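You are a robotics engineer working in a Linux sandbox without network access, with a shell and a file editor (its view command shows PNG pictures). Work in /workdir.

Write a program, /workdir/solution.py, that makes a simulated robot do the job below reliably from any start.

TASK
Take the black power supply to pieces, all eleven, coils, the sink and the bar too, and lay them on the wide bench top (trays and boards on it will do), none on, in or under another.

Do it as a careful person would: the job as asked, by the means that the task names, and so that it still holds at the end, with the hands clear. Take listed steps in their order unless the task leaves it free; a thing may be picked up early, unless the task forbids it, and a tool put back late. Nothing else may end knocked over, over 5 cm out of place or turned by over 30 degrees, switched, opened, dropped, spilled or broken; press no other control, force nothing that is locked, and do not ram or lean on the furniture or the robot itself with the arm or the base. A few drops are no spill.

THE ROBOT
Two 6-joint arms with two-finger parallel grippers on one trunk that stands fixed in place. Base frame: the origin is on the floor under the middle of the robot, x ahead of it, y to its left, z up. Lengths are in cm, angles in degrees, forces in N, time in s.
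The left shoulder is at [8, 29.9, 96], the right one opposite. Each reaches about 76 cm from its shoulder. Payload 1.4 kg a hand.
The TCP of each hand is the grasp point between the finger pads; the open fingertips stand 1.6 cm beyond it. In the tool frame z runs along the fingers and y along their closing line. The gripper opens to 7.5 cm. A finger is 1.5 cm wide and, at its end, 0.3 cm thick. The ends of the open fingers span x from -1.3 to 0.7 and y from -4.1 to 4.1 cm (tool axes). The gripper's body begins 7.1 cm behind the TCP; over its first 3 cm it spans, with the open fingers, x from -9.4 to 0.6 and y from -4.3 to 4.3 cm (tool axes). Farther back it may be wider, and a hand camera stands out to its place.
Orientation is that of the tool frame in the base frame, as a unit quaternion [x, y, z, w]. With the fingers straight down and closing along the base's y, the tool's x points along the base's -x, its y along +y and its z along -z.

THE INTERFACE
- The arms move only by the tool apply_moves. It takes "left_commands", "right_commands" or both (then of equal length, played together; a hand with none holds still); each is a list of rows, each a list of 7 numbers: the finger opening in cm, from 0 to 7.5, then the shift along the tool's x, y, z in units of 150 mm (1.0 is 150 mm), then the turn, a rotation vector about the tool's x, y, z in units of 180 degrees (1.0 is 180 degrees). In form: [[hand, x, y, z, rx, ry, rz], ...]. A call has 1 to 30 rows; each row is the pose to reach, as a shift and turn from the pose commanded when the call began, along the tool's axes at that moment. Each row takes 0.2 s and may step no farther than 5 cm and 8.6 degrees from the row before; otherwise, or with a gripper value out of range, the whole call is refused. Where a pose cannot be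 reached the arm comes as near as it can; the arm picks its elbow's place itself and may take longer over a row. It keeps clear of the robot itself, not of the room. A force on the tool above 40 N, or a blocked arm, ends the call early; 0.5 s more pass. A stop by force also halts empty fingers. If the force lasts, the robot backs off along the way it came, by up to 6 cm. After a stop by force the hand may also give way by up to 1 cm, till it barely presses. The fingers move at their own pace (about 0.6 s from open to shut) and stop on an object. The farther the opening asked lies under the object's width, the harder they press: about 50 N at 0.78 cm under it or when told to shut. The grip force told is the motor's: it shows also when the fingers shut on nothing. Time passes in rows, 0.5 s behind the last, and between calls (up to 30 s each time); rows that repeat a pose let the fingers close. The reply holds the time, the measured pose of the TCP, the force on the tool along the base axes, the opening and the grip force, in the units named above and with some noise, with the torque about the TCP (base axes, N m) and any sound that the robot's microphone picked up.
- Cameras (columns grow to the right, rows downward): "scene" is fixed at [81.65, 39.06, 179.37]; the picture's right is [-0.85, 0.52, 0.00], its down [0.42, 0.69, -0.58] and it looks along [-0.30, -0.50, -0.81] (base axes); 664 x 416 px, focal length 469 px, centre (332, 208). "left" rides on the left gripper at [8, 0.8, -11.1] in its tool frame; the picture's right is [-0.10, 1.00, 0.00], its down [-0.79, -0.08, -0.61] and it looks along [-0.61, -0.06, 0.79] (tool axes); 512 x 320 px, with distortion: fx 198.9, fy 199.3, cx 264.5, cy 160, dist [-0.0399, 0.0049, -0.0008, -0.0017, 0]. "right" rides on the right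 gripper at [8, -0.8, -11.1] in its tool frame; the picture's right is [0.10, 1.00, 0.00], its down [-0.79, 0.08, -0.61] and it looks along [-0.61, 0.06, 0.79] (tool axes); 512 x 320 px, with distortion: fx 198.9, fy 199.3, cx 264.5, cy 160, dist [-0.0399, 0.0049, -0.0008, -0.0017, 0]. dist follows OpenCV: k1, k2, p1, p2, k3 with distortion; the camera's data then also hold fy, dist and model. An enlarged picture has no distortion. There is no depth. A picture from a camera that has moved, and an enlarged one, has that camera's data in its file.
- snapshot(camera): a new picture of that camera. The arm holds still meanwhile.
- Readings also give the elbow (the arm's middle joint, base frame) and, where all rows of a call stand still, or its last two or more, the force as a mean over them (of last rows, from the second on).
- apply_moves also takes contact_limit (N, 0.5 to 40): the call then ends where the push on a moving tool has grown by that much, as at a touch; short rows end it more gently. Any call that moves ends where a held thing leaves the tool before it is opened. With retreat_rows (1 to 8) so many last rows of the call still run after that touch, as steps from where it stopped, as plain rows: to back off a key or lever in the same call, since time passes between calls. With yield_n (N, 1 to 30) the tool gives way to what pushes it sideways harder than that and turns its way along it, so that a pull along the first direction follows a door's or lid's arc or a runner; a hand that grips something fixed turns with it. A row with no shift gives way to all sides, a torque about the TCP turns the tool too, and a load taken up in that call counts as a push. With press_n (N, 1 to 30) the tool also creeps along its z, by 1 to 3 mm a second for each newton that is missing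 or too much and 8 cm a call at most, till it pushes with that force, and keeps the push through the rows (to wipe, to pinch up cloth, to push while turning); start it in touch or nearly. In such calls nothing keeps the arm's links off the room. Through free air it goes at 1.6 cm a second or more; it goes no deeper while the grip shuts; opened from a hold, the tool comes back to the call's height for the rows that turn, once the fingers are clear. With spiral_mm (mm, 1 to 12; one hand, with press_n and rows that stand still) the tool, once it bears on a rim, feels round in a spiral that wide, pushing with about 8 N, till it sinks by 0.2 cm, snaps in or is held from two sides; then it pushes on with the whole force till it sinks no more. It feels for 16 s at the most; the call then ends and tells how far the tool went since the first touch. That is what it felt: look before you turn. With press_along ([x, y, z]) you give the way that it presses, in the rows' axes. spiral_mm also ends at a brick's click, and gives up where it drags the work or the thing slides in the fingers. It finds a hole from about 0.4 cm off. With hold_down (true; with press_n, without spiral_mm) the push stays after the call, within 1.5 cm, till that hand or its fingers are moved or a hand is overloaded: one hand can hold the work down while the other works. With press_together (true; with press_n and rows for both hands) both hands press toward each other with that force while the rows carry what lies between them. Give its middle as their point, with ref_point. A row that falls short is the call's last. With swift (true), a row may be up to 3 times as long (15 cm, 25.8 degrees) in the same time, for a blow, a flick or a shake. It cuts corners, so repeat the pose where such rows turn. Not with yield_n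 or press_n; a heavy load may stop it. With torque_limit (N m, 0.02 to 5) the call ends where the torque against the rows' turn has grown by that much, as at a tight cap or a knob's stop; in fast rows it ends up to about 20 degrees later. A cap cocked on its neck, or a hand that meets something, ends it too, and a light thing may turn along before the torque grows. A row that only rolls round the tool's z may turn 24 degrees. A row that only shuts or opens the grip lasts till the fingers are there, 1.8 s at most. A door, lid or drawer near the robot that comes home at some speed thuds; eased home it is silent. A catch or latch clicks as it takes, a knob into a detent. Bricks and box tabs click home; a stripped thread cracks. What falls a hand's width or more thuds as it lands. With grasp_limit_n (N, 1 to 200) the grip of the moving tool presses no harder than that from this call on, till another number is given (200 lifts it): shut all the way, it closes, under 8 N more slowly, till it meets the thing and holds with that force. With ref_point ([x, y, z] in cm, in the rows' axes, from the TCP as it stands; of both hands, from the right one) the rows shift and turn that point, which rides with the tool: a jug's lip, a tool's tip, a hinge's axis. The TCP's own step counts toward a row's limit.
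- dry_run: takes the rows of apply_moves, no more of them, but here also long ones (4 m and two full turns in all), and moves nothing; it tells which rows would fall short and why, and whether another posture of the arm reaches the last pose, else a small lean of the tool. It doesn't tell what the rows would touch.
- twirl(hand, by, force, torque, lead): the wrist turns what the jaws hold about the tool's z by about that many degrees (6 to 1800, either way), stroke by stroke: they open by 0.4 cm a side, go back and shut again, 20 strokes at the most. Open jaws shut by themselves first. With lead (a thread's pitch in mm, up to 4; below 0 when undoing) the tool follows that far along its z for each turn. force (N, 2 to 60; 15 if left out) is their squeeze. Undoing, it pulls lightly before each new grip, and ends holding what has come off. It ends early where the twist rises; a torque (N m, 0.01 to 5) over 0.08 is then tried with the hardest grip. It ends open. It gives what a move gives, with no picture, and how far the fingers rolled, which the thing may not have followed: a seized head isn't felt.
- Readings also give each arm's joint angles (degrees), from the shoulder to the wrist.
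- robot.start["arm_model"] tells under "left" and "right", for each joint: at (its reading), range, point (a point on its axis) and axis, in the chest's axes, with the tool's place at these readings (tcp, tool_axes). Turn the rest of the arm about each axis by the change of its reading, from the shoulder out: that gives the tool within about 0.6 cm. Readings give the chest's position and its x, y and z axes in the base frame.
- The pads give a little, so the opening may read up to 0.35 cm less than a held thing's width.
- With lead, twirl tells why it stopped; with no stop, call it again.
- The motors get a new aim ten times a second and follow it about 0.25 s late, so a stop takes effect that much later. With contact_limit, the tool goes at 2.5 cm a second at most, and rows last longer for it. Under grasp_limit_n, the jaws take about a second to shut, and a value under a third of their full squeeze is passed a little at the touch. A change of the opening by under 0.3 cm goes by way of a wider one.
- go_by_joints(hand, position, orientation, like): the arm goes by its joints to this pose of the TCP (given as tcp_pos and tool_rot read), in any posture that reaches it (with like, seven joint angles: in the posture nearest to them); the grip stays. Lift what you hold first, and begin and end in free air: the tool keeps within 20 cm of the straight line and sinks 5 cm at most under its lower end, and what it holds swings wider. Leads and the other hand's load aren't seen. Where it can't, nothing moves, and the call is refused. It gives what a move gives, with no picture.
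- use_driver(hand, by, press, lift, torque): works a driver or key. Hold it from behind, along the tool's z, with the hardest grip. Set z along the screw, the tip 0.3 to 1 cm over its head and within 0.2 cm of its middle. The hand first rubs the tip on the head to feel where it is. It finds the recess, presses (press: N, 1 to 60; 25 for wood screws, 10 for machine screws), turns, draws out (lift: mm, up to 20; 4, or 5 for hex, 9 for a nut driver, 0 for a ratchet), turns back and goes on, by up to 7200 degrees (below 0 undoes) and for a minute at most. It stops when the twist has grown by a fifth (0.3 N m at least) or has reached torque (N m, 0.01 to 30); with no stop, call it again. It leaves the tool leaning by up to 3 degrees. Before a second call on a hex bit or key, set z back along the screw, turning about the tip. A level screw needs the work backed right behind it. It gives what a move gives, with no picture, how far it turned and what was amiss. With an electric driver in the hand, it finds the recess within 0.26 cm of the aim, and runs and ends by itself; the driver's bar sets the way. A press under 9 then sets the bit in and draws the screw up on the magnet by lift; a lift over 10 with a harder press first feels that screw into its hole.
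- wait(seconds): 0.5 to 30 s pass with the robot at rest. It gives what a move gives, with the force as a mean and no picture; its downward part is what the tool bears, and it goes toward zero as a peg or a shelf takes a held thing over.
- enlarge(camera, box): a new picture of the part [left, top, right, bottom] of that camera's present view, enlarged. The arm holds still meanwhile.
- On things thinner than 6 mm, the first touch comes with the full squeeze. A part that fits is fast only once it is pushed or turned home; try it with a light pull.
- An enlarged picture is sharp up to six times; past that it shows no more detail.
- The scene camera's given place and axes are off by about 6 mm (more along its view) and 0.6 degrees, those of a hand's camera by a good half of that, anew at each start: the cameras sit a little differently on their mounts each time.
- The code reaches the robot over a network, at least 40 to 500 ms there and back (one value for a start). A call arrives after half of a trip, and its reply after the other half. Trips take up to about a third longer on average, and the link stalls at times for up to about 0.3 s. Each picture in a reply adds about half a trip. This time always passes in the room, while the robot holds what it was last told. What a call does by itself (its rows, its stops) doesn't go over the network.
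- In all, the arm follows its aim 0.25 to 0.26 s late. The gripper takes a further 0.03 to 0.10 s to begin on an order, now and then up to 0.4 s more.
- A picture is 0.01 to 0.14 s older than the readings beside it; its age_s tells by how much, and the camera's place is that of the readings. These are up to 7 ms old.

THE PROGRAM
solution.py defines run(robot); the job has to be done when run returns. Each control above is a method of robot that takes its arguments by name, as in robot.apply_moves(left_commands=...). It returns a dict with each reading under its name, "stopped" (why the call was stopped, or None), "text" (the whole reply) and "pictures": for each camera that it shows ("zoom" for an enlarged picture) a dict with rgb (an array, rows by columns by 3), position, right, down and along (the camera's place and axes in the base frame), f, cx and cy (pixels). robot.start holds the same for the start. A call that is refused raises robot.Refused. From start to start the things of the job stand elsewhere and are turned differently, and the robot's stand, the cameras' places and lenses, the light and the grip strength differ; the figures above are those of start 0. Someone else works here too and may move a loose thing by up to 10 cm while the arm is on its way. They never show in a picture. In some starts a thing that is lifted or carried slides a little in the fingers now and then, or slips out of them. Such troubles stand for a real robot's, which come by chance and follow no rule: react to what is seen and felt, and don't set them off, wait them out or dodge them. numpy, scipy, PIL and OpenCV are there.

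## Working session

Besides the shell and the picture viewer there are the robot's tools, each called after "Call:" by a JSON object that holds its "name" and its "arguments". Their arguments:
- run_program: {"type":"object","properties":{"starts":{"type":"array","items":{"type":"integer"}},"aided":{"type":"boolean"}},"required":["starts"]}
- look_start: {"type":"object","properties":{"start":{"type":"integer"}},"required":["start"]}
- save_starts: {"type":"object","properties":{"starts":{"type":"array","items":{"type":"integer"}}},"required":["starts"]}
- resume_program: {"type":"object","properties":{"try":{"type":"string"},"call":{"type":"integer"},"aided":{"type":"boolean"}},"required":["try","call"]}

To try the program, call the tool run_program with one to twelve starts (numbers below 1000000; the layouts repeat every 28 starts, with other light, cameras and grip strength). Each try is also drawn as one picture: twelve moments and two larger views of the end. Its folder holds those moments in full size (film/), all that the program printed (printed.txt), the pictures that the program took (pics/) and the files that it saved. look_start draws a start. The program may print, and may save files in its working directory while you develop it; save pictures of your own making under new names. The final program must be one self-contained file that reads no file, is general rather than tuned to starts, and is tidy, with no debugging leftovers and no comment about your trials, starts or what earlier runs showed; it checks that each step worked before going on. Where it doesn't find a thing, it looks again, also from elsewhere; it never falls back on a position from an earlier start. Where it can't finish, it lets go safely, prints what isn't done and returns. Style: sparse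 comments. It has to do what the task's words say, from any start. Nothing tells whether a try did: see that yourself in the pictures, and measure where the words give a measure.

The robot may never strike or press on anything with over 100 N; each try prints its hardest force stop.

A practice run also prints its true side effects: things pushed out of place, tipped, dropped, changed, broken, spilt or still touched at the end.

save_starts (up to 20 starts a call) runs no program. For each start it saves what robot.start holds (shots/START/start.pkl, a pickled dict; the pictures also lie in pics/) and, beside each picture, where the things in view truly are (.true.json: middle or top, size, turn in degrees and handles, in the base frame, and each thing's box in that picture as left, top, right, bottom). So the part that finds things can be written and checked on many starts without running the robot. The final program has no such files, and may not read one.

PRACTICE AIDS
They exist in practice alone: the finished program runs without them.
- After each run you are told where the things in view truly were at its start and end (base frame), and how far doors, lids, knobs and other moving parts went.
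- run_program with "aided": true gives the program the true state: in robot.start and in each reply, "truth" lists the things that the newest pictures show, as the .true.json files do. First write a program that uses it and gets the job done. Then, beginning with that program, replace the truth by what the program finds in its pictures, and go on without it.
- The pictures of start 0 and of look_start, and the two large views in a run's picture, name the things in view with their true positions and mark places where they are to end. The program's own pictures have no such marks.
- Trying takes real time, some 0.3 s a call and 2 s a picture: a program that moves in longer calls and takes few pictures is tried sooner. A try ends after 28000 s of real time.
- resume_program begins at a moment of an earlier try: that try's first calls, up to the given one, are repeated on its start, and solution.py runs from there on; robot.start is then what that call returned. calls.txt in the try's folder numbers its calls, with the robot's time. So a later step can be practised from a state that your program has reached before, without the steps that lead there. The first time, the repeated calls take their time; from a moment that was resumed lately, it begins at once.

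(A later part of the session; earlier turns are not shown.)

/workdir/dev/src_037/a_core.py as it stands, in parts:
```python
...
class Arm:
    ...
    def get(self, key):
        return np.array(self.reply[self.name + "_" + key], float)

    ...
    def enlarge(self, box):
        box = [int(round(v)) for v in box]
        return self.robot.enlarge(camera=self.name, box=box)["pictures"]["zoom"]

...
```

Call:
{"name": "run_program", "arguments": {"starts": [300,301,302,303,304,305,306,307,308,309,310,311]}}

```text
start 300: the program ran to its end; ended at 617 s after 375 calls; force stops 0; side effects: none; picture: runs/037_start300/film.png
truly, at the start (base frame, cm): wide bench top top [60.0, -12.0, 76.0], turned -90.0 degrees; black supply chassis middle [50.1, 8.0, 80.1], turned -88.0 degrees; dusty supply fan middle [44.5, 10.8, 80.2], turned -88.0 degrees; black supply hood middle [50.1, 8.0, 81.4], turned -88.0 degrees; brass hood screw middle [56.1, 13.2, 84.9], turned -88.0 degrees; brass hood screw middle [44.1, 2.7, 84.9], turned -88.0 degrees
truly, at the end (base frame, cm): wide bench top top [60.0, -12.0, 76.0], turned -90.0 degrees; black supply chassis middle [48.0, 6.4, 80.1], turned -95.0 degrees; supply circuit board middle [46.4, 24.4, 77.9], turned -85.0 degrees; comb heat sink middle [60.7, 34.4, 78.4], turned -66.0 degrees; dusty supply fan middle [47.5, 44.9, 80.0], turned -35.0 degrees; leaved steel core middle [56.7, 29.4, 78.5], turned -38.0 degrees; taped choke coil middle [45.1, 38.9, 77.8], turned -26.0 degrees; taped choke coil middle [51.4, 36.7, 77.8], turned -46.0 degrees; leaved steel bar middle [56.7, 39.6, 76.6], turned -15.0 degrees; black supply hood middle [52.4, -52.6, 81.1], turned -177.0 degrees; brass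 hood screw middle [59.3, 47.2, 77.1], turned -66.0 degrees
truly, parts that move: scrap scale tare button slides from 0 (shut) to 2 (open) mm: -0 at the start, -0 to -0 on the way, -0 at the end; supply rocker switch turns from -11 (shut) to 11 (open) degrees: -11 at the start, -11 to -11 on the way, -11 at the end; supply fan wheel turns from 0 (shut) to 360 (open) degrees: 0 at the start, 0 to 0 on the way, 0 at the end
Done.

start 301: the program ran to its end; ended at 618 s after 385 calls; force stops 0; side effects: none; picture: runs/037_start301/film.png
truly, at the start (base frame, cm): wide bench top top [60.0, -7.0, 76.0], turned -90.0 degrees; black supply chassis middle [56.0, 15.0, 80.1], turned -103.0 degrees; dusty supply fan middle [51.3, 19.2, 80.2], turned -103.0 degrees; black supply hood middle [56.0, 15.0, 81.4], turned -103.0 degrees; brass hood screw middle [48.8, 11.5, 84.9], turned -103.0 degrees
truly, at the end (base frame, cm): wide bench top top [60.0, -7.0, 76.0], turned -90.0 degrees; black supply chassis middle [48.2, 4.2, 80.1], turned -97.0 degrees; supply circuit board middle [49.9, 18.7, 77.9], turned 173.0 degrees; comb heat sink middle [57.5, 40.3, 78.4], turned -109.0 degrees; dusty supply fan middle [47.9, 48.6, 80.0], turned -38.0 degrees; leaved steel core middle [57.2, 34.2, 78.5], turned -50.0 degrees; taped choke coil middle [50.9, 37.8, 77.8], turned -48.0 degrees; black supply hood middle [50.7, -56.5, 81.1], turned -178.0 degrees; brass hood screw middle [51.3, 52.3, 77.1], turned 174.0 degrees
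truly, parts that move: scrap scale tare button slides from 0 (shut) to 2 (open) mm: -0 at the start, -0 to -0 on the way, -0 at the end; supply rocker switch turns from -11 (shut) to 11 (open) degrees: -11 at the start, -11 to -11 on the way, -11 at the end; supply fan wheel turns from 0 (shut) to 360 (open) degrees: 0 at the start, 0 to 0 on the way, 0 at the end; dead supply fan wheel turns from 0 (shut) to 360 (open) degrees: 0 at the start, 0 to 0 on the way, 0 at the end
Done.

start 302: the program ran to its end; ended at 703 s after 458 calls; force stops 0; side effects: none; picture: runs/037_start302/film.png
truly, at the start (base frame, cm): wide bench top top [65.0, -12.0, 76.0], turned -90.0 degrees; black supply chassis middle [52.6, 10.7, 80.1], turned -100.0 degrees; dusty supply fan middle [47.7, 14.6, 80.2], turned -100.0 degrees; black supply hood middle [52.6, 10.7, 81.4], turned -100.0 degrees; brass hood screw middle [59.6, 14.5, 84.9], turned -100.0 degrees; brass hood screw middle [45.6, 6.9, 84.9], turned -100.0 degrees
truly, at the end (base frame, cm): wide bench top top [65.0, -12.0, 76.0], turned -90.0 degrees; black supply chassis middle [51.4, 11.9, 80.1], turned -96.0 degrees; supply circuit board middle [51.1, 28.7, 77.9], turned -87.0 degrees; comb heat sink middle [52.6, 44.4, 78.4], turned -78.0 degrees; dusty supply fan middle [60.2, 44.1, 80.0], turned -26.0 degrees; leaved steel core middle [55.2, 39.3, 78.5], turned -18.0 degrees; taped choke coil middle [66.3, 35.8, 77.8], turned -66.0 degrees; taped choke coil middle [62.1, 38.0, 77.8], turned -64.0 degrees; black supply hood middle [58.1, -37.7, 81.1], turned 112.0 degrees; brass hood screw middle [53.4, 49.0, 77.1], turned 166.0 degrees
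truly, parts that move: supply rocker switch turns from -11 (shut) to 11 (open) degrees: -11 at the start, -11 to -11 on the way, -11 at the end; scrap scale tare button slides from 0 (shut) to 2 (open) mm: -0 at the start, -0 to -0 on the way, -0 at the end; supply fan wheel turns from 0 (shut) to 360 (open) degrees: 0 at the start, 0 to 0 on the way, 0 at the end
far screw: the grip missed
far screw: the grip missed
Done.

start 303: the program ran to its end; ended at 660 s after 369 calls; force stops 0; side effects: none; picture: runs/037_start303/film.png
truly, at the start (base frame, cm): wide bench top top [50.0, -7.0, 76.0], turned -90.0 degrees; black supply chassis middle [39.4, 6.5, 80.1], turned -53.0 degrees; dusty supply fan middle [33.2, 5.6, 80.2], turned -53.0 degrees; black supply hood middle [39.4, 6.5, 81.4], turned -53.0 degrees; brass hood screw middle [41.3, 14.2, 84.9], turned -53.0 degrees; brass hood screw middle [37.4, -1.2, 84.9], turned -53.0 degrees; thumb screw middle [64.2, 10.0, 84.9], turned -90.0 degrees; dust brush middle [60.0, 28.0, 76.8], turned -86.0 degrees; supply hood middle [70.0, 5.0, 80.4], turned -90.0 degrees; sponge middle [69.0, 17.0, 77.6]
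truly, at the end (base frame, cm): wide bench top top [50.0, -7.0, 76.0], turned -90.0 degrees; black supply chassis middle [41.1, 2.7, 80.1], turned -96.0 degrees; supply circuit board middle [39.9, 19.9, 77.9], turned -38.0 degrees; dusty supply fan middle [37.5, 47.6, 80.0], turned -18.0 degrees; taped choke coil middle [38.8, 41.2, 77.8], turned -18.0 degrees; taped choke coil middle [45.9, 38.7, 77.8], turned -98.0 degrees; leaved steel bar middle [47.4, 43.7, 76.6], turned -8.0 degrees; black supply hood middle [40.6, -51.6, 81.1], turned -179.0 degrees; brass hood screw middle [41.6, 51.4, 77.1], turned 83.0 degrees; brass hood screw middle [47.8, 49.5, 77.1], turned 150.0 degrees; copper coil middle [60.2, -31.0, 77.8], turned -125.0 degrees; choke core middle [61.5, -39.2, 77.8], turned -70.0 degrees; choke core middle [60.6, -29.7, 77.8], turned -125.0 degrees; scrap scale tare button middle [60.4, 46.0, 77.9], slid to -0.0 (shut 0.0, open 0.2); copper coil middle [61.5, -37.9, 77.8], turned -70.0 degrees; copper coil middle [62.3, -40.2, 77.8], turned -70.0 degrees
truly, parts that move: scrap scale tare button slides from 0 (shut) to 2 (open) mm: -0 at the start, -0 to -0 on the way, -0 at the end; supply rocker switch turns from -11 (shut) to 11 (open) degrees: -11 at the start, -11 to -11 on the way, -11 at the end
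Done.

start 304: the program ran to its end; ended at 742 s after 381 calls; force stops 0; side effects: none; picture: runs/037_start304/film.png
truly, at the start (base frame, cm): wide bench top top [55.0, -17.0, 76.0], turned -90.0 degrees; black supply chassis middle [47.7, -1.2, 80.1], turned -110.0 degrees; dusty supply fan middle [43.6, 3.6, 80.2], turned -110.0 degrees; black supply hood middle [47.7, -1.2, 81.4], turned -110.0 degrees; brass hood screw middle [55.3, 1.4, 84.9], turned -110.0 degrees; brass hood screw middle [40.2, -3.7, 84.9], turned -110.0 degrees; dust brush middle [65.0, 18.0, 76.8], turned -86.0 degrees; thumb screw middle [69.2, 0.0, 84.9], turned -90.0 degrees
truly, at the end (base frame, cm): wide bench top top [55.0, -17.0, 76.0], turned -90.0 degrees; black supply chassis middle [43.6, 0.6, 80.1], turned -97.0 degrees; supply circuit board middle [41.5, 18.8, 77.9], turned -98.0 degrees; comb heat sink middle [58.1, 30.7, 78.4], turned -57.0 degrees; dusty supply fan middle [46.1, 40.3, 80.0], turned -39.0 degrees; leaved steel core middle [57.8, 23.5, 78.5], turned -70.0 degrees; taped choke coil middle [43.5, 34.4, 77.8], turned -28.0 degrees; taped choke coil middle [49.8, 31.7, 77.8], turned -48.0 degrees; leaved steel bar middle [55.8, 35.6, 76.6], turned -8.0 degrees; black supply hood middle [46.4, -54.1, 81.1], turned -178.0 degrees; brass hood screw middle [57.6, 43.0, 77.1], turned -18.0 degrees; brass hood screw middle [52.6, 42.2, 77.1], turned 172.0 degrees; copper coil middle [65.2, -41.0, 77.8], turned -125.0 degrees; choke core middle [65.5, -39.7, 77.8], turned -125.0 degrees; copper coil middle [66.6, -38.9, 77.8], turned -125.0 degrees
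truly, parts that move: scrap scale tare button slides from 0 (shut) to 2 (open) mm: -0 at the start, -0 to -0 on the way, -0 at the end; supply rocker switch turns from -11 (shut) to 11 (open) degrees: -11 at the start, -11 to -11 on the way, -11 at the end; supply fan wheel turns from 0 (shut) to 360 (open) degrees: 0 at the start, 0 to 0 on the way, 0 at the end
Done.

start 305: the program ran to its end; ended at 1022 s after 485 calls; force stops 0; side effects: st hood on the floor; picture: runs/037_start305/film.png
truly, at the start (base frame, cm): wide bench top top [60.0, -17.0, 76.0], turned -90.0 degrees; black supply chassis middle [54.0, 8.0, 80.1], turned -100.0 degrees; dusty supply fan middle [49.1, 11.9, 80.2], turned -100.0 degrees; black supply hood middle [54.0, 8.0, 81.4], turned -100.0 degrees; brass hood screw middle [61.0, 11.8, 84.9], turned -100.0 degrees; brass hood screw middle [47.0, 4.1, 84.9], turned -100.0 degrees
truly, at the end (base frame, cm): wide bench top top [60.0, -17.0, 76.0], turned -90.0 degrees; black supply chassis middle [46.9, 3.6, 80.1], turned -98.0 degrees; supply circuit board middle [45.1, 20.1, 77.9], turned -98.0 degrees; comb heat sink middle [57.4, 36.9, 78.4], turned -89.0 degrees; dusty supply fan middle [47.6, 40.1, 80.0], turned -48.0 degrees; leaved steel core middle [53.5, 23.1, 78.5], turned -59.0 degrees; taped choke coil middle [58.1, 27.2, 77.8], turned -48.0 degrees; leaved steel bar middle [53.6, 31.1, 76.6], turned -59.0 degrees; black supply hood middle [28.1, -46.0, 5.0], turned -110.0 degrees; brass hood screw middle [59.1, 42.4, 77.1], turned 23.0 degrees; brass hood screw middle [53.8, 42.3, 77.1], turned 161.0 degrees
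truly, parts that move: supply rocker switch turns from -11 (shut) to 11 (open) degrees: -11 at the start, -11 to -11 on the way, -11 at the end; scrap scale tare button slides from 0 (shut) to 2 (open) mm: -0 at the start, -0 to -0 on the way, -0 at the end; supply fan wheel turns from 0 (shut) to 360 (open) degrees: 0 at the start, 0 to 0 on the way, 0 at the end; dead supply fan wheel turns from 0 (shut) to 360 (open) degrees: 0 at the start, 0 to 0 on the way, 0 at the end
hood: it slipped
Not done: hood

start 306: the program ran to its end; ended at 644 s after 359 calls; force stops 0; side effects: none; picture: runs/037_start306/film.png
truly, at the start (base frame, cm): wide bench top top [45.0, -7.0, 76.0], turned -90.0 degrees; black supply chassis middle [37.7, 15.7, 80.1], turned -88.0 degrees; dusty supply fan middle [32.1, 18.5, 80.2], turned -88.0 degrees; black supply hood middle [37.7, 15.7, 81.4], turned -88.0 degrees; brass hood screw middle [43.7, 21.0, 84.9], turned -88.0 degrees; brass hood screw middle [31.7, 10.5, 84.9], turned -88.0 degrees; dust brush middle [55.0, 28.0, 76.8], turned -86.0 degrees; thumb screw middle [59.2, 10.0, 84.9], turned -90.0 degrees; scrap scale tare button middle [55.4, 46.0, 77.9], slid to -0.0 (shut 0.0, open 0.2); sleeved loom middle [63.9, 29.6, 76.8]; mended supply connector middle [62.5, 36.0, 76.5], turned 0.0 degrees; sponge middle [64.5, 18.0, 77.6]; start bridge middle [62.5, 38.0, 76.5], turned 0.0 degrees; pliers middle [60.4, -17.8, 76.8], turned -15.0 degrees; supply hood middle [65.0, 5.0, 80.4], turned -90.0 degrees; choke core middle [55.6, -29.7, 77.8], turned -125.0 degrees
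truly, at the end (base frame, cm): wide bench top top [45.0, -7.0, 76.0], turned -90.0 degrees; black supply chassis middle [42.4, 3.5, 80.1], turned -96.0 degrees; supply circuit board middle [30.7, 19.6, 77.9], turned -88.0 degrees; black supply hood middle [35.5, -51.1, 81.1], turned -179.0 degrees; brass hood screw middle [33.1, 52.4, 77.1], turned 97.0 degrees; brass hood screw middle [28.9, 53.7, 77.1], turned -157.0 degrees; copper coil middle [55.2, -31.0, 77.8], turned -125.0 degrees; scrap scale tare button middle [55.4, 46.0, 77.9], slid to -0.0 (shut 0.0, open 0.2); choke core middle [56.5, -39.2, 77.8], turned -70.0 degrees; copper coil middle [56.5, -37.9, 77.8], turned -70.0 degrees; choke core middle [55.6, -29.7, 77.8], turned -125.0 degrees; dust brush middle [55.0, 28.0, 76.8], turned -86.0 degrees; copper coil middle [57.3, -40.2, 77.8], turned -70.0 degrees; copper coil middle [56.6, -28.9, 77.8], turned -125.0 degrees; steel yoke middle [59.4, -38.1, 77.8], turned -70.0 degrees; hard disk middle [60.0, -50.5, 77.3], turned -84.0 degrees
truly, parts that move: scrap scale tare button slides from 0 (shut) to 2 (open) mm: -0 at the start, -0 to -0 on the way, -0 at the end; supply rocker switch turns from -11 (shut) to 11 (open) degrees: -11 at the start, -11 to -11 on the way, -11 at the end
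Done.

start 307: the program ran to its end; ended at 589 s after 359 calls; force stops 0; side effects: none; picture: runs/037_start307/film.png
truly, at the start (base frame, cm): wide bench top top [50.0, -2.0, 76.0], turned -90.0 degrees; black supply chassis middle [37.9, 10.2, 80.1], turned -91.0 degrees; dusty supply fan middle [32.5, 13.2, 80.2], turned -91.0 degrees; black supply hood middle [37.9, 10.2, 81.4], turned -91.0 degrees; brass hood screw middle [44.2, 15.1, 84.9], turned -91.0 degrees; brass hood screw middle [31.6, 5.2, 84.9], turned -91.0 degrees; thumb screw middle [64.2, 15.0, 84.9], turned -90.0 degrees; dust brush middle [60.0, 33.0, 76.8], turned -86.0 degrees; choke core middle [60.6, -24.7, 77.8], turned -125.0 degrees; supply hood middle [70.0, 10.0, 80.4], turned -90.0 degrees; pliers middle [65.4, -12.8, 76.8], turned -15.0 degrees; copper coil middle [60.2, -26.0, 77.8], turned -125.0 degrees; copper coil middle [61.6, -23.9, 77.8], turned -125.0 degrees
truly, at the end (base frame, cm): wide bench top top [50.0, -2.0, 76.0], turned -90.0 degrees; black supply chassis middle [41.7, 3.0, 80.1], turned -98.0 degrees; supply circuit board middle [34.4, 20.9, 77.9], turned -89.0 degrees; comb heat sink middle [37.7, 50.8, 78.4], turned -40.0 degrees; dusty supply fan middle [49.8, 56.1, 80.0], turned -29.0 degrees; leaved steel core middle [33.7, 58.5, 78.5], turned 0.0 degrees; taped choke coil middle [40.3, 46.3, 77.8], turned -30.0 degrees; taped choke coil middle [46.2, 44.2, 77.8], turned 70.0 degrees; black supply hood middle [41.4, -49.3, 81.1], turned 180.0 degrees; brass hood screw middle [36.0, 54.4, 77.1], turned 92.0 degrees; brass hood screw middle [42.0, 55.6, 77.1], turned -170.0 degrees; dust brush middle [60.0, 33.0,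 76.8], turned -86.0 degrees; choke core middle [61.5, -34.2, 77.8], turned -70.0 degrees; copper coil middle [61.5, -32.9, 77.8], turned -70.0 degrees; copper coil middle [60.2, -26.0, 77.8], turned -125.0 degrees; copper coil middle [62.3, -35.2, 77.8], turned -70.0 degrees
truly, parts that move: scrap scale tare button slides from 0 (shut) to 2 (open) mm: -0 at the start, -0 to -0 on the way, -0 at the end
Done.

start 308: the program ran to its end; ended at 640 s after 367 calls; force stops 0; side effects: none; picture: runs/037_start308/film.png
truly, at the start (base frame, cm): wide bench top top [55.0, -7.0, 76.0], turned -90.0 degrees; black supply chassis middle [49.2, 18.3, 80.1], turned -46.0 degrees; dusty supply fan middle [43.1, 16.6, 80.2], turned -46.0 degrees; black supply hood middle [49.2, 18.3, 81.4], turned -46.0 degrees; brass hood screw middle [50.1, 26.2, 84.9], turned -46.0 degrees; dust brush middle [65.0, 28.0, 76.8], turned -86.0 degrees; thumb screw middle [69.2, 10.0, 84.9], turned -90.0 degrees
truly, at the end (base frame, cm): wide bench top top [55.0, -7.0, 76.0], turned -90.0 degrees; black supply chassis middle [43.2, 2.9, 80.1], turned -97.0 degrees; supply circuit board middle [44.5, 16.6, 77.9], turned 172.0 degrees; comb heat sink middle [48.7, 45.8, 78.4], turned -39.0 degrees; dusty supply fan middle [52.7, 50.3, 80.0], turned -39.0 degrees; leaved steel core middle [52.5, 37.8, 78.5], turned -28.0 degrees; taped choke coil middle [40.2, 43.3, 77.8], turned -28.0 degrees; black supply hood middle [46.0, -53.9, 81.1], turned -179.0 degrees; brass hood screw middle [44.5, 52.8, 77.1], turned 2.0 degrees; copper coil middle [65.2, -31.0, 77.8], turned -125.0 degrees; choke core middle [65.6, -29.7, 77.8], turned -125.0 degrees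; choke core middle [66.5, -39.2, 77.8], turned -70.0 degrees; copper coil middle [66.5, -37.9, 77.8], turned -70.0 degrees; dust brush middle [65.0, 28.0, 76.8], turned -86.0 degrees; copper coil middle [67.3, -40.2, 77.8], turned -70.0 degrees; copper coil middle [66.6, -28.9, 77.8], turned -125.0 degrees
truly, parts that move: scrap scale tare button slides from 0 (shut) to 2 (open) mm: -0 at the start, -0 to -0 on the way, -0 at the end; supply fan wheel turns from 0 (shut) to 360 (open) degrees: 0 at the start, 0 to 0 on the way, 0 at the end; supply rocker switch turns from -11 (shut) to 11 (open) degrees: -11 at the start, -11 to -11 on the way, -11 at the end
Done.

start 309: the program ran to its end; ended at 687 s after 396 calls; force stops 0; side effects: none; picture: runs/037_start309/film.png
truly, at the start (base frame, cm): wide bench top top [45.0, -7.0, 76.0], turned -90.0 degrees; black supply chassis middle [43.9, 5.4, 80.1], turned -91.0 degrees; dusty supply fan middle [38.5, 8.5, 80.2], turned -91.0 degrees; black supply hood middle [43.9, 5.4, 81.4], turned -91.0 degrees; brass hood screw middle [50.2, 10.2, 84.9], turned -91.0 degrees; brass hood screw middle [37.6, 0.6, 84.9], turned -91.0 degrees; thumb screw middle [59.2, 10.0, 84.9], turned -90.0 degrees; dust brush middle [55.0, 28.0, 76.8], turned -86.0 degrees; supply hood middle [65.0, 5.0, 80.4], turned -90.0 degrees; pliers middle [60.4, -17.8, 76.8], turned -15.0 degrees; sponge middle [64.0, 17.0, 77.6]; choke core middle [55.6, -29.7, 77.8], turned -125.0 degrees; copper coil middle [56.6, -28.9, 77.8], turned -125.0 degrees; copper coil middle [55.2, -31.0, 77.8], turned -125.0 degrees; dead supply board middle [64.5, 5.0, 79.2], turned -90.0 degrees; dead power supply middle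 [64.5, 5.0, 80.1], turned -90.0 degrees
truly, at the end (base frame, cm): wide bench top top [45.0, -7.0, 76.0], turned -90.0 degrees; black supply chassis middle [40.0, 3.1, 80.1], turned -97.0 degrees; supply circuit board middle [37.2, 20.5, 77.9], turned -39.0 degrees; dusty supply fan middle [47.9, 46.9, 80.0], turned -79.0 degrees; leaved steel core middle [47.8, 36.2, 78.5], turned -81.0 degrees; taped choke coil middle [36.6, 40.0, 77.8], turned -89.0 degrees; taped choke coil middle [43.7, 40.3, 77.8], turned -50.0 degrees; black supply hood middle [39.0, -51.1, 81.1], turned -174.0 degrees; brass hood screw middle [43.3, 52.9, 77.1], turned 1.0 degrees; brass hood screw middle [41.1, 49.2, 77.1], turned 179.0 degrees; copper coil middle [55.2, -31.0, 77.8], turned -125.0 degrees; choke core middle [56.5, -39.2, 77.8], turned -70.0 degrees; copper coil middle [56.5, -37.9, 77.8], turned -70.0 degrees; choke core middle [55.6, -29.7, 77.8], turned -125.0 degrees; copper coil middle [57.3, -40.2, 77.8], turned -70.0 degrees; copper coil middle [56.6, -28.9, 77.8], turned -125.0 degrees
truly, parts that move: scrap scale tare button slides from 0 (shut) to 2 (open) mm: -0 at the start, -0 to -0 on the way, -0 at the end; supply fan wheel turns from 0 (shut) to 360 (open) degrees: 0 at the start, 0 to 0 on the way, 0 at the end; supply rocker switch turns from -11 (shut) to 11 (open) degrees: -11 at the start, -11 to -11 on the way, -11 at the end
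hood: it slipped
hood: the left arm was stopped on its way
Done.

start 310: the program ran to its end; ended at 635 s after 362 calls; force stops 0; side effects: none; picture: runs/037_start310/film.png
truly, at the start (base frame, cm): wide bench top top [50.0, -2.0, 76.0], turned -90.0 degrees; black supply chassis middle [45.1, 5.7, 80.1], turned -43.0 degrees; dusty supply fan middle [39.2, 3.7, 80.2], turned -43.0 degrees; black supply hood middle [45.1, 5.7, 81.4], turned -43.0 degrees; brass hood screw middle [45.7, 13.6, 84.9], turned -43.0 degrees; brass hood screw middle [44.6, -2.2, 84.9], turned -43.0 degrees; choke core middle [60.6, -24.7, 77.8], turned -125.0 degrees; copper coil middle [60.2, -26.0, 77.8], turned -125.0 degrees; copper coil middle [61.6, -23.9, 77.8], turned -125.0 degrees; pliers middle [65.4, -12.8, 76.8], turned -15.0 degrees; steel yoke middle [63.1, -26.5, 77.8], turned -125.0 degrees; dust brush middle [60.0, 33.0, 76.8], turned -86.0 degrees; copper coil middle [61.5, -32.9, 77.8], turned -70.0 degrees; choke core middle [61.5, -34.2, 77.8], turned -70.0 degrees; supply hood middle [70.0, 10.0, 80.4], turned -90.0 degrees; copper coil middle [62.3, -35.2, 77.8], turned -70.0 degrees
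truly, at the end (base frame, cm): wide bench top top [50.0, -2.0, 76.0], turned -90.0 degrees; black supply chassis middle [41.9, 2.8, 80.1], turned -95.0 degrees; supply circuit board middle [40.6, 20.2, 77.9], turned -47.0 degrees; taped choke coil middle [47.4, 43.2, 77.8], turned -26.0 degrees; black supply hood middle [41.3, -55.0, 81.1], turned -177.0 degrees; brass hood screw middle [46.7, 53.6, 77.1], turned 24.0 degrees; choke core middle [61.5, -34.2, 77.8], turned -70.0 degrees; copper coil middle [61.5, -32.9, 77.8], turned -70.0 degrees; dust brush middle [60.0, 33.0, 76.8], turned -86.0 degrees; copper coil middle [60.2, -26.0, 77.8], turned -125.0 degrees; copper coil middle [62.3, -35.2, 77.8], turned -70.0 degrees; choke core middle [60.6, -24.7, 77.8], turned -125.0 degrees; scrap scale tare button middle [60.4, 51.0, 77.9], slid to -0.0 (shut 0.0, open 0.2); copper coil middle [61.6, -23.9, 77.8], turned -125.0 degrees; steel yoke middle [64.4, -33.1, 77.8], turned -70.0 degrees; steel yoke middle [63.1, -26.5, 77.8], turned -125.0 degrees
truly, parts that move: scrap scale tare button slides from 0 (shut) to 2 (open) mm: -0 at the start, -0 to -0 on the way, -0 at the end; supply rocker switch turns from -11 (shut) to 11 (open) degrees: -11 at the start, -11 to -11 on the way, -11 at the end
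Done.

start 311: the program ran to its end; ended at 574 s after 366 calls; force stops 0; side effects: none; picture: runs/037_start311/film.png
truly, at the start (base frame, cm): black supply chassis middle [44.4, -4.1, 80.1], turned -34.0 degrees; supply circuit board middle [45.6, -2.4, 78.7], turned -34.0 degrees; dusty supply fan middle [38.9, -7.0, 80.2], turned -34.0 degrees; black supply hood middle [44.4, -4.1, 81.4], turned -34.0 degrees; brass hood screw middle [43.7, 3.9, 84.9], turned -34.0 degrees; brass hood screw middle [45.1, -12.0, 84.9], turned -34.0 degrees; choke core middle [60.6, -29.7, 77.8], turned -125.0 degrees; copper coil middle [60.2, -31.0, 77.8], turned -125.0 degrees; copper coil middle [61.6, -28.9, 77.8], turned -125.0 degrees; pliers middle [65.4, -17.8, 76.8], turned -15.0 degrees; steel yoke middle [63.1, -31.5, 77.8], turned -125.0 degrees; copper coil middle [61.5, -37.9, 77.8], turned -70.0 degrees; choke core middle [61.5, -39.2, 77.8], turned -70.0 degrees
truly, at the end (base frame, cm): wide bench top top [50.0, -7.0, 76.0], turned -90.0 degrees; black supply chassis middle [40.8, -1.0, 80.1], turned -96.0 degrees; supply circuit board middle [40.1, 16.7, 77.9], turned -47.0 degrees; dusty supply fan middle [52.2, 42.2, 80.0], turned -28.0 degrees; leaved steel core middle [51.0, 35.4, 78.5], turned -38.0 degrees; taped choke coil middle [44.7, 39.0, 77.8], turned -28.0 degrees; black supply hood middle [41.2, -54.1, 81.1], turned -179.0 degrees; brass hood screw middle [43.6, 48.4, 77.1], turned 1.0 degrees; copper coil middle [60.2, -31.0, 77.8], turned -125.0 degrees; choke core middle [61.5, -39.2, 77.8], turned -70.0 degrees; choke core middle [60.6, -29.7, 77.8], turned -125.0 degrees; copper coil middle [61.5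, -37.9, 77.8], turned -70.0 degrees; scrap scale tare button middle [60.4, 46.0, 77.9], slid to -0.0 (shut 0.0, open 0.2); copper coil middle [62.3, -40.2, 77.8], turned -70.0 degrees; dust brush middle [60.0, 28.0, 76.8], turned -86.0 degrees; copper coil middle [61.6, -28.9, 77.8], turned -125.0 degrees
truly, parts that move: scrap scale tare button slides from 0 (shut) to 2 (open) mm: -0 at the start, -0 to -0 on the way, -0 at the end; supply fan wheel turns from 0 (shut) to 360 (open) degrees: 0 at the start, 0 to 0 on the way, 0 at the end; supply rocker switch turns from -11 (shut) to 11 (open) degrees: -11 at the start, -11 to -11 on the way, -11 at the end
Done.
```

View /workdir/runs/037_start305/film.png

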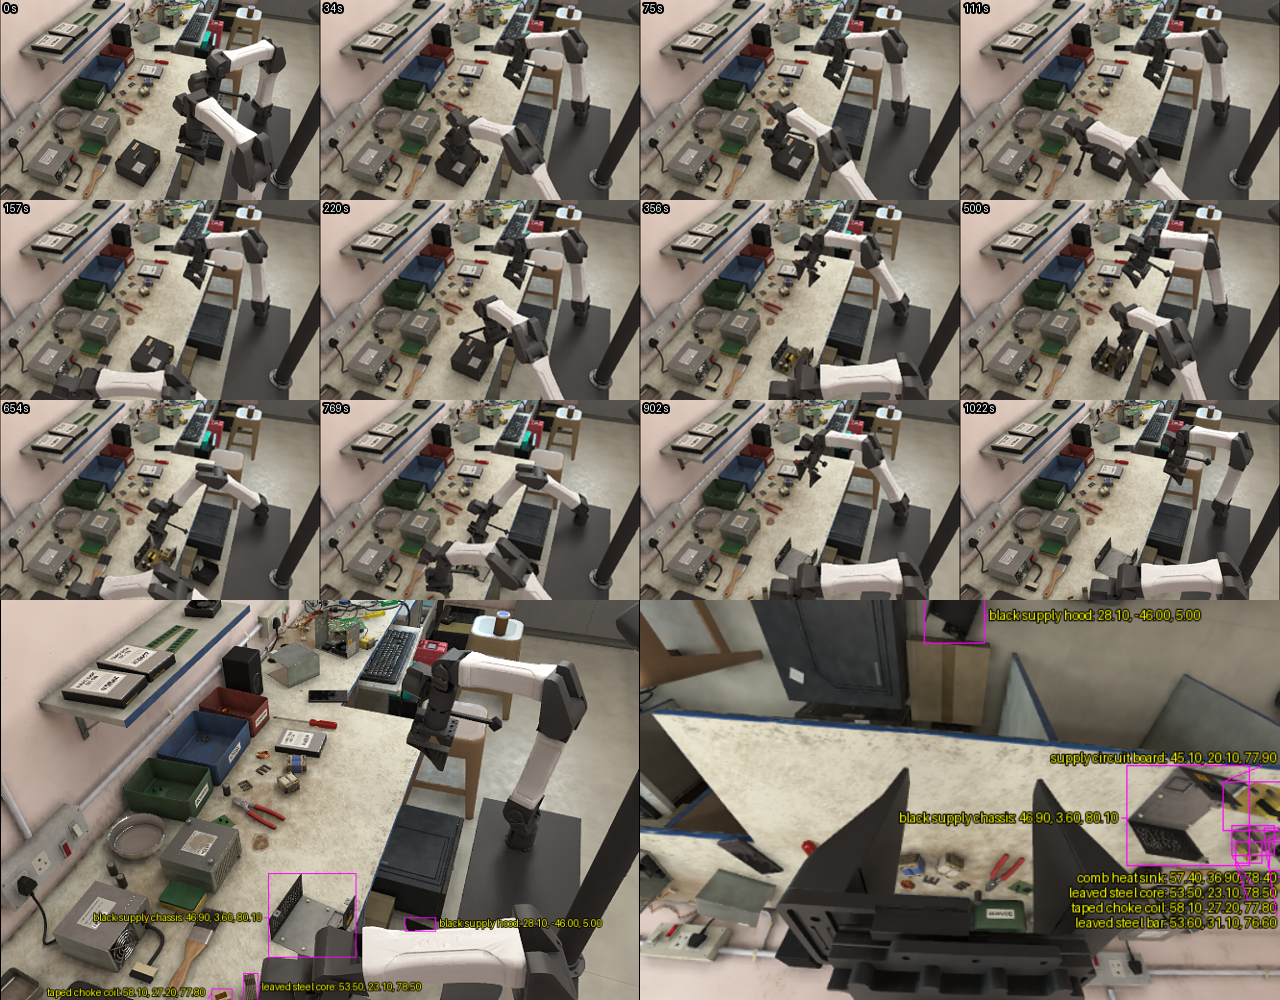

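```bash
cd /workdir; ls runs/037_start305 runs/037_start305/film; grep -n -i "left the\|thud\|stopp" runs/037_start305/calls.txt | head; sed -n 1,5p runs/037_start305/calls.txt | cut -c1-300
```

```text
runs/037_start305:
calls.txt
film
film.png
pics
printed.txt
solution.py

runs/037_start305/film:
00_0s.png
01_34s.png
02_75s.png
03_111s.png
04_157s.png
05_220s.png
06_356s.png
07_500s.png
08_654s.png
09_769s.png
10_902s.png
11_1022s.png
1 2.7 s apply_moves
2 3.0 s enlarge
3 6.1 s apply_moves
4 6.4 s enlarge
5 9.2 s apply_moves
```

```bash
cd /workdir; awk '$2>225 && $2<330' runs/037_start305/calls.txt | tr '\n' ';'; echo; ls runs/037_start305/pics | head -100 | tr '\n' ' '
```

```text
138 225.6 s apply_moves;139 226.8 s apply_moves;140 229.9 s apply_moves;141 231.1 s apply_moves;142 234.2 s apply_moves;143 235.6 s apply_moves;144 236.8 s apply_moves;145 238.2 s apply_moves;146 245.5 s apply_moves;147 247.5 s apply_moves;148 248.7 s apply_moves;149 251.0 s apply_moves;150 253.8 s apply_moves;151 254.1 s enlarge;152 257.1 s apply_moves;153 260.5 s apply_moves;154 260.8 s enlarge;155 262.9 s apply_moves;156 263.2 s enlarge;157 265.1 s apply_moves;158 265.4 s enlarge;159 268.1 s apply_moves;160 268.4 s enlarge;161 270.3 s apply_moves;162 270.6 s enlarge;163 274.3 s apply_moves;164 274.6 s enlarge;165 276.8 s apply_moves;166 277.1 s enlarge;167 278.3 s apply_moves;168 279.3 s apply_moves;169 281.5 s apply_moves;170 282.6 s apply_moves;171 283.6 s apply_moves;172 285.4 s apply_moves;173 287.0 s apply_moves;174 289.2 s apply_moves;175 291.5 s apply_moves;176 293.3 s apply_moves;177 294.5 s apply_moves;178 297.7 s apply_moves;179 298.9 s apply_moves;180 299.9 s go_by_joints;181 301.1 s apply_moves;182 303.9 s apply_moves;183 304.9 s go_by_joints;184 306.2 s apply_moves;185 308.4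 s apply_moves;186 308.6 s enlarge;187 311.6 s apply_moves;188 312.0 s enlarge;189 313.9 s apply_moves;190 314.3 s enlarge;
000_left.json 000_left.png 000_right.json 000_right.png 000_scene.json 000_scene.png 002_zoom.json 002_zoom.png 005_zoom.json 005_zoom.png 007_zoom.json 007_zoom.png 010_zoom.json 010_zoom.png 012_zoom.json 012_zoom.png 014_zoom.json 014_zoom.png 017_zoom.json 017_zoom.png 020_zoom.json 020_zoom.png 022_zoom.json 022_zoom.png 024_zoom.json 024_zoom.png 039_zoom.json 039_zoom.png 042_zoom.json 042_zoom.png 044_zoom.json 044_zoom.png 122_zoom.json 122_zoom.png 125_zoom.json 125_zoom.png 127_zoom.json 127_zoom.png 130_zoom.json 130_zoom.png 183_zoom.json 183_zoom.png 186_zoom.json 186_zoom.png 189_zoom.json 189_zoom.png 191_zoom.json 191_zoom.png 193_zoom.json 193_zoom.png 195_zoom.json 195_zoom.png 197_zoom.json 197_zoom.png 200_zoom.json 200_zoom.png 222_zoom.json 222_zoom.png 224_zoom.json 224_zoom.png 226_zoom.json 226_zoom.png 229_zoom.json 229_zoom.png 231_zoom.json 231_zoom.png 233_zoom.json 233_zoom.png 236_zoom.json 236_zoom.png 238_zoom.json 238_zoom.png 240_zoom.json 240_zoom.png 243_zoom.json 243_zoom.png 245_zoom.json 245_zoom.png 247_zoom.json 247_zoom.png 250_zoom.json 250_zoom.png 252_zoom.json 252_zoom.png 254_zoom.json 254_zoom.png 257_zoom.json 257_zoom.png 259_zoom.json 259_zoom.png 261_zoom.json 261_zoom.png 264_zoom.json 264_zoom.png 266_zoom.json 266_zoom.png 268_zoom.json 268_zoom.png 271_zoom.json 271_zoom.png 
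```

```bash
cd /workdir; sed -n 150,500p src/a_core.py
```

```text
def inverse(p, R, sign):
    """Joint angles, and how many degrees they keep from their limits (below 0: out of reach)."""
    w = p + R @ WRIST - [6, 30 * sign, 96]
    azimuth = np.degrees(np.arctan2(w[..., 1], w[..., 0]))
    m = rz(-azimuth) @ R @ FLIP
    pitch = np.degrees(np.arctan2(m[..., 0, 2], m[..., 2, 2]))
    tilt = np.degrees(np.arcsin(np.clip(-m[..., 1, 2], -1, 1)))
    roll = np.degrees(np.arctan2(m[..., 1, 0], m[..., 1, 1]))
    r = norm(w[..., :2]) - 2 + WRIST_LINK * np.sin(np.radians(pitch))
    h = w[..., 2] + WRIST_LINK * np.cos(np.radians(pitch))
    cos = (r * r + h * h - UPPER_ARM ** 2 - FOREARM ** 2) / (2 * UPPER_ARM * FOREARM)
    bend = np.arccos(np.clip(cos, -1, 1))
    q1 = np.degrees(np.arctan2(r, h) - np.arctan2(FOREARM * np.sin(bend), UPPER_ARM + FOREARM * np.cos(bend)))
    q2 = np.degrees(bend) + ELBOW_BEND
    q = np.stack([-sign * azimuth, q1, q2, pitch + 180 - q1 - q2, 90 + sign * tilt, sign * roll], -1)
    margin = np.minimum(q - LIMITS[:, 0], LIMITS[:, 1] - q).min(-1)
    return q, np.minimum(margin, np.where(cos < 1, np.degrees(bend), 100 * (1 - cos)) - 22)


def braced(p, R, sign, force, most_give=6.2):
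    """The pose to command so that the soft arm, held at p, R, pushes with this force."""
    q = inverse(p, R, sign)[0]
    p0, R0 = forward(q, sign)
    levers = (forward(q + 0.1 * np.eye(6), sign)[0] - p0) / np.radians(0.1) / 100
    give = np.degrees(levers @ force / STIFFNESS)
    p1, R1 = forward(q + give / max(1, np.abs(give).max() / most_give), sign)
    return p + p1 - p0, R1 @ R0.T @ R


class Camera:
    """A picture and the pose it was taken from: x_camera = R (x - c)."""

    def __init__(self, pic, R=None, c=None):
        self.pic = pic
        self.f = pic["f"]
        self.centre = np.array([pic["cx"], pic["cy"]]) - 0.5
        if R is None:
            u, _, v = np.linalg.svd(np.array([pic["right"], pic["down"], pic["along"]]))
            R, c = u @ v, np.array(pic["position"], float)
        self.R, self.c = R, c

    def project(self, x):
        v = (np.asarray(x) - self.c) @ self.R.T
        return self.f * v[..., :2] / np.maximum(v[..., 2:], 0.5) + self.centre

    def ray(self, u):
        d = (np.asarray(u, float) - self.centre) / self.f
        return np.concatenate([d, np.ones(d.shape[:-1] + (1,))], -1) @ self.R

    def hit(self, u, z):
        d = self.ray(u)
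        return self.c + d * (z - self.c[2]) / d[..., 2:]

    def into(self, R, t):
        return Camera(self.pic, self.R @ R, R.T @ (self.c - t))

    def inside(self, u, border=0):
        h, w = self.pic["rgb"].shape[:2]
        return ((u >= border) & (u <= [w - 1 - border, h - 1 - border])).all(-1)

    def flatten(self, image, z, x0, y0, nx, ny, step):
        """The image as it lies on the level plane z; columns run along x, rows along y."""
        x, y = np.meshgrid(x0 + step * np.arange(nx), y0 + step * np.arange(ny))
        u = self.project(np.dstack([x, y, np.full_like(x, z)])).astype(np.float32)
        return cv2.remap(image, u[..., 0], u[..., 1], cv2.INTER_LINEAR), self.inside(u)


# Errors of one arm: joint zeros, shift and turn of its base, turn of its camera,
# and a shift and turn that hold only near the present posture.
ARM_SPREAD = np.array([1.2, 1.2, 1.2, 3.5, 2.0, 2.0] + [1.2] * 3 + [0.6] * 3 + [0.4] * 3
                      + [0.1] * 3 + [0.2] * 3)
FINGER_TIP = np.array([0.55, 0.0, 1.68])


class Filter:
    """Kalman filter over both arms' errors and the supply's x, y and yaw."""

    def __init__(self):
        self.x = np.zeros(45)
        self.P = np.diag(np.r_[ARM_SPREAD, ARM_SPREAD, 3, 3, 10] ** 2)

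    @property
    def supply(self):
        return rz(self.x[44]), np.array([self.x[42], self.x[43], BENCH_Z])

    def loosen_supply(self, cm, deg):
        self.P[42:, 42:] += np.diag([cm, cm, deg]) ** 2

    def forget_local(self, arm, travel):
        k = np.arange(15, 21) + arm.first
        keep = np.exp(-travel / 15)
        self.x[k] *= keep
        self.P[k] *= keep
        self.P[:, k] *= keep
        self.P[k, k] += (1 - keep ** 2) * ARM_SPREAD[15:] ** 2

    def predict(self, arm, pic, x=None):
        """The camera in the supply's frame, and its Jacobian (shift in cm, turn in degrees)."""
        xs = (self.x if x is None else x) + np.vstack([np.zeros(45), 0.01 * np.eye(45)])
        R, c = arm.camera_pose(pic, xs[:, arm.first:arm.first + 21])
        turn = rz(xs[:, 44])
        c = mv(tr(turn), c - np.c_[xs[:, 42:44], np.full(46, BENCH_Z)])
        R = R @ turn
        return Camera(pic, R[0], c[0]), np.c_[c[1:] - c[0], to_rv(tr(R[1:]) @ R[0])].T / 0.01

    def surprise(self, arm, seen, noise):
        cam, J = self.predict(arm, seen.pic)
        e = np.r_[seen.c - cam.c, to_rv(seen.R.T @ cam.R)]
        return e @ np.linalg.solve(J @ self.P @ J.T + noise, e)

    def update(self, arm, seen, noise):
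        x = self.x
        for _ in range(3):
            cam, J = self.predict(arm, seen.pic, x)
            e = np.r_[seen.c - cam.c, to_rv(seen.R.T @ cam.R)] + J @ (x - self.x)
            gain = self.P @ J.T @ np.linalg.inv(J @ self.P @ J.T + noise)
            x = self.x + gain @ e
        self.x = x
        self.P = self.P - gain @ J @ self.P
        self.P = (self.P + self.P.T) / 2


class Arm:
    """One arm, moved in true bench coordinates through the filter's model of its errors."""

    def __init__(self, robot, name, belief):
        self.robot, self.name, self.belief = robot, name, belief
        self.sign = s = 1 if name == "left" else -1
        self.first = 0 if s > 0 else 21
        self.reply = robot.start
        self.cmd = self.read()
        self.opening = 7.5
        self.adrift = False
        self.load = self.other = None
        self.cam_at = np.array([8.04, 0.78 * s, -11.07])
        u, _, v = np.linalg.svd([[-0.0972 * s, 0.9953, 0], [-0.787, -0.077 * s, -0.612],
                                 [-0.6091, -0.0593 * s, 0.7909]])
        self.cam_axes = u @ v
        self.tip_seen = self.cam_axes @ (FINGER_TIP - self.cam_at)

    def get(self, key):
        return np.array(self.reply[self.name + "_" + key], float)

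    def read(self):
        return self.get("tcp_pos"), Rotation.from_quat(self.get("tool_rot")).as_matrix()

    @property
    def errors(self):
        return self.belief.x[self.first:self.first + 21]

    @property
    def width(self):
        return float(self.get("grip_width"))

    def true(self, p, R, e=None):
        e = self.errors if e is None else e
        q = inverse(p, R, self.sign)[0]
        p0, R0 = forward(q, self.sign)
        p1, R1 = forward(q + e[..., :6], self.sign)
        base, turn = np.array([6, 30 * self.sign, 96]), from_rv(e[..., 9:12])
        p = mv(turn, p1 + p - p0 - base) + base + e[..., 6:9] + e[..., 15:18]
        return p, from_rv(e[..., 18:21]) @ turn @ R1 @ tr(R0) @ R

    def to_read(self, p, R):
        rp, rR = p, R
        for _ in range(4):
            tp, tR = self.true(rp, rR)
            rp, rR = rp + p - tp, from_rv(to_rv(R @ tr(tR) @ rR))
        return rp, rR

    def pose(self):
        return self.true(*self.read())

    def aim(self):
        return self.true(*self.cmd)

    def margin(self, p, R):
        return inverse(*self.to_read(p, R), self.sign)[1]

    def mounted(self, p, R, e=None):
        e = self.errors if e is None else e
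        axes = self.cam_axes @ from_rv(e[..., 12:15])
        return axes @ tr(R), p + mv(R, FINGER_TIP - mv(tr(axes), self.tip_seen))

    def tool_in(self, pic, e=None):
        cam = Camera(pic)
        R = cam.R.T @ self.cam_axes
        return self.true(cam.c - R @ self.cam_at, R, e)

    def camera_pose(self, pic, e=None):
        return self.mounted(*self.tool_in(pic, e), e)

    def pixels(self, points, p, R):
        """Where points would lie in the whole picture, were the hand at p, R."""
        axes, c = self.mounted(p, R)
        v = (points - c[..., None, :]) @ tr(axes)
        return 199 * v[..., :2] / np.maximum(v[..., 2:], 0.5) + [264.5, 160]

    def enlarge(self, box):
        box = [int(round(v)) for v in box]
        return self.robot.enlarge(camera=self.name, box=box)["pictures"]["zoom"]

    def photo(self, points, border=8):
        u = np.clip(self.pixels(np.asarray(points, float), *self.pose()), 0, [512, 320])
        low, high = u.min(0) - border, u.max(0) + border
        half = np.clip(((high - low) / [3.2, 2]).max(), 27, 160) * np.array([1.6, 1])
        middle = np.clip((low + high) / 2, half, [512, 320] - half)
        pic = self.enlarge(np.r_[middle - half, middle + half])
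        return Camera(pic, *self.camera_pose(pic))

    def bearing(self, p):
        return np.degrees(np.arctan2(p[..., 1] - 30 * self.sign, p[..., 0] - 6))

    def leaned(self, p, R):
        """R, leaned away from the shoulder as far as it takes to reach p."""
        axis = -rz(self.bearing(p))[:, 1]
        options = from_rv(np.arange(0, 41, 2)[:, None] * axis) @ R
        margins = self.margin(np.tile(p, (len(options), 1)), options)
        return options[np.argmax(margins >= min(3, margins.max()))]

    def viewpoint(self, target, distance, swing=0, tilt=10):
        """A pose that shows the target clear of the fingers, from as steeply above as can be reached."""
        tilts, turn = np.arange(tilt, 71, 3), self.bearing(target) + swing
        R = hand(turn, tilts - 16)
        p = target + distance * (rz(turn) @ rot(1, -tilts))[..., 2] - R @ self.cam_at
        p[:, 2] += np.maximum(FREE_AIR + 1 - lowest(p, R), 0)
        margins = self.margin(p, R)
        if margins.max() < 8 and abs(swing) > 10:
            return self.viewpoint(target, distance, swing * 0.75, tilt)
        best = np.argmax(margins >= min(8, margins.max()))
        return p[best], R[best]

    def play(self, ps, Rs, opening=None, **options):
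        """Runs poses given as readings; returns why it stopped early, or None."""
        q, margin = inverse(ps, Rs, self.sign)
        if margin.min() < min(-14, inverse(*self.cmd, self.sign)[1] - 1):
            raise Trouble(f"the {self.name} arm cannot reach there")
        (p0, R0), (p1, R1) = forward(q, self.sign), forward(np.clip(q, *(LIMITS + [0.7, -0.7]).T), self.sign)
        ps, Rs = ps + p1 - p0, R1 @ tr(R0) @ Rs
        if opening is not None:
            self.opening = float(np.clip(opening, 0, 7.5))
        for i in range(0, len(ps), 30):
            p0, R0 = self.cmd
            p, R = ps[i:i + 30], Rs[i:i + 30]
            rows = np.c_[np.full(len(p), self.opening), (p - p0) @ R0 / 15, to_rv(R0.T @ R) / 180]
            self.reply = self.robot.apply_moves(**{self.name + "_commands": rows.tolist()}, **options)
            self.cmd = p[-1], R[-1]
            self.belief.forget_local(self, norm(p[-1] - p0) + norm(to_rv(R0.T @ R[-1])) / 5)
            stop = self.reply["stopped"]
            if stop:  # A stop also makes the other arm's measured pose its command.
                self.other.reply, self.other.adrift = self.reply, True
                self.other.cmd = self.other.read()
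            if "row's line" in self.reply["text"]:
                line = np.linspace(np.vstack([p0, p[:-1]]), p, 10).reshape(-1, 3)
                k = np.argmin(norm(line - self.read()[0]))
                self.cmd, self.adrift = (line[k], R[k % len(p)]), True
            elif stop or "out of reach" in self.reply["text"] and norm(self.read()[0] - p[-1]) > 3:
                self.cmd, self.adrift = self.read(), True
                stop = stop or "out of reach"
            elif "out of reach" in self.reply["text"]:
                self.adrift = True
            if stop:
                return stop
        return None

    def move(self, way, opening=None, step=2.5, turn=8.0, hold=0, **options):
        """Straight lines through the true poses in way; a third item sets that leg's step."""
        p0, R0 = self.cmd
        ps, Rs = [], []
        for leg in way:
            p, R = self.to_read(np.asarray(leg[0], float), leg[1])
            rv = to_rv(R0.T @ R)
            n = int(max(norm(p - p0) / (leg[2] if len(leg) > 2 else step), norm(rv) / turn)) + 1
            t = np.arange(1, n + 1)[:, None] / n
            ps += list(p0 + t * (p - p0))
            Rs += list(R0 @ from_rv(t * rv))
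            p0, R0 = p, R
        return self.play(np.array(ps + [p0] * hold), np.array(Rs + [R0] * hold), opening, **options)

    def shift(self, by, **options):
        p, R = self.aim()
        return self.move([(p + by, R)], **options)

    def approach(self, p, R, **options):
        """Moves so that the hand itself, with its present sag, ends at p, R."""
        (at, S), (aim, T) = self.pose(), self.aim()
        return self.move([(p + aim - at, T @ S.T @ R)], **options)

    def rise(self):
        p, R = self.aim()
        lacking = FREE_AIR - lowest(p, R)
        if lacking > 0.4:
            top = p + lacking * UP
            self.move([(p + min(lacking, 5) * UP, self.leaned(p + min(lacking, 5) * UP, R), 1.5),
                       (top, self.leaned(top, R))])

    def travel(self, p, R, opening=None):
        """The empty hand goes by the joints, above all that stands on the bench."""
        self.rise()
        start = inverse(*self.cmd, self.sign)[0]
        end, margin = inverse(*self.to_read(np.asarray(p, float), R), self.sign)
        if margin < -2:
            raise Trouble(f"the {self.name} arm cannot reach there")
        q = np.linspace(start, end, 200)
        ps, Rs = forward(q, self.sign)
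        low = lowest(ps, Rs)
        sag = np.maximum(min(low[0], low[-1]) - low, 0)
        q[:, 1] -= np.degrees(sag / norm(ps[:, :2] - [6, 30 * self.sign]))
        ps, Rs = forward(q, self.sign)
        steps = np.maximum(norm(np.diff(ps, axis=0)) / 4.5, norm(to_rv(tr(Rs[:-1]) @ Rs[1:])) / 14)
        length = np.r_[0, np.cumsum(steps + 1e-6)]
        t = np.linspace(0, 1, int(length[-1] * 1.1) + 3)[1:]
        rows = np.minimum(np.searchsorted(length, length[-1] * (t - np.sin(2 * np.pi * t) / 14)), 199)
        if self.play(ps[rows], Rs[rows], opening, swift=True):
            raise Trouble(f"the {self.name} arm was stopped on its way")
        at, turned = self.read()
        note('miss', self.name, self.adrift, '%.2f %.1f' % (norm(at - self.cmd[0]), norm(to_rv(turned @ self.cmd[1].T)))) if self.adrift or norm(at - self.cmd[0]) > 1.3 else 0  # DEV
        if self.adrift or norm(at - self.cmd[0]) > 2.2 or norm(to_rv(turned @ self.cmd[1].T)) > 6:
            self.renew_command()

    def renew_command(self):
        """Commands the present aim outright, since rows count from a command that may have been changed."""
        try:
            self.reply = self.robot.go_by_joints(hand=self.name, position=self.cmd[0].tolist(),
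                                                 orientation=Rotation.from_matrix(self.cmd[1]).as_quat().tolist(),
                                                 like=self.get("joint angles").tolist())
            self.adrift = False
        except self.robot.Refused:
            self.adrift = True
        note('renewed', self.adrift, self.read()[0] - self.cmd[0])  # DEV

    def grip(self, opening, rows=1, **options):
        return self.play(np.array([self.cmd[0]] * rows), np.array([self.cmd[1]] * rows), opening, **options)

    def settle(self, p, R, within=0.1, tries=2):
        """Works off what friction and sag leave between the hand and p, R."""
        goal = self.to_read(np.asarray(p, float), R)
        for _ in range(tries):
            at = self.read()
            miss, twist = goal[0] - at[0], to_rv(goal[1] @ at[1].T)
            if norm(miss) < within and norm(twist) < 1:
                break
            miss, twist = miss / max(1, norm(miss) / 1.5), twist / max(1, norm(twist) / 5)
            if self.play((self.cmd[0] + miss)[None], (from_rv(twist) @ self.cmd[1])[None]):
                break
        return norm(goal[0] - self.read()[0])

    def lag(self):
        """How far the hand hangs under its command."""
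        return self.cmd[0][2] - self.read()[0][2]
```

```bash
cd /workdir; cat > solution.py <<'E'
def run(robot):
    print(robot.start["text"][:1500])
    for k in range(4):
        r = robot.snapshot(camera="scene")
        print(r["time"], [(t.get("name"), t.get("middle"), t.get("turn")) for t in r.get("truth", []) if "black" in str(t.get("name"))])
        if k == 0:
            print(r.get("truth", [])[:2])
    robot.snapshot(camera="right")
    robot.wait(seconds=2)
    robot.enlarge(camera="scene", box=[200, 180, 520, 380])
E
```

```text
(no output)
```

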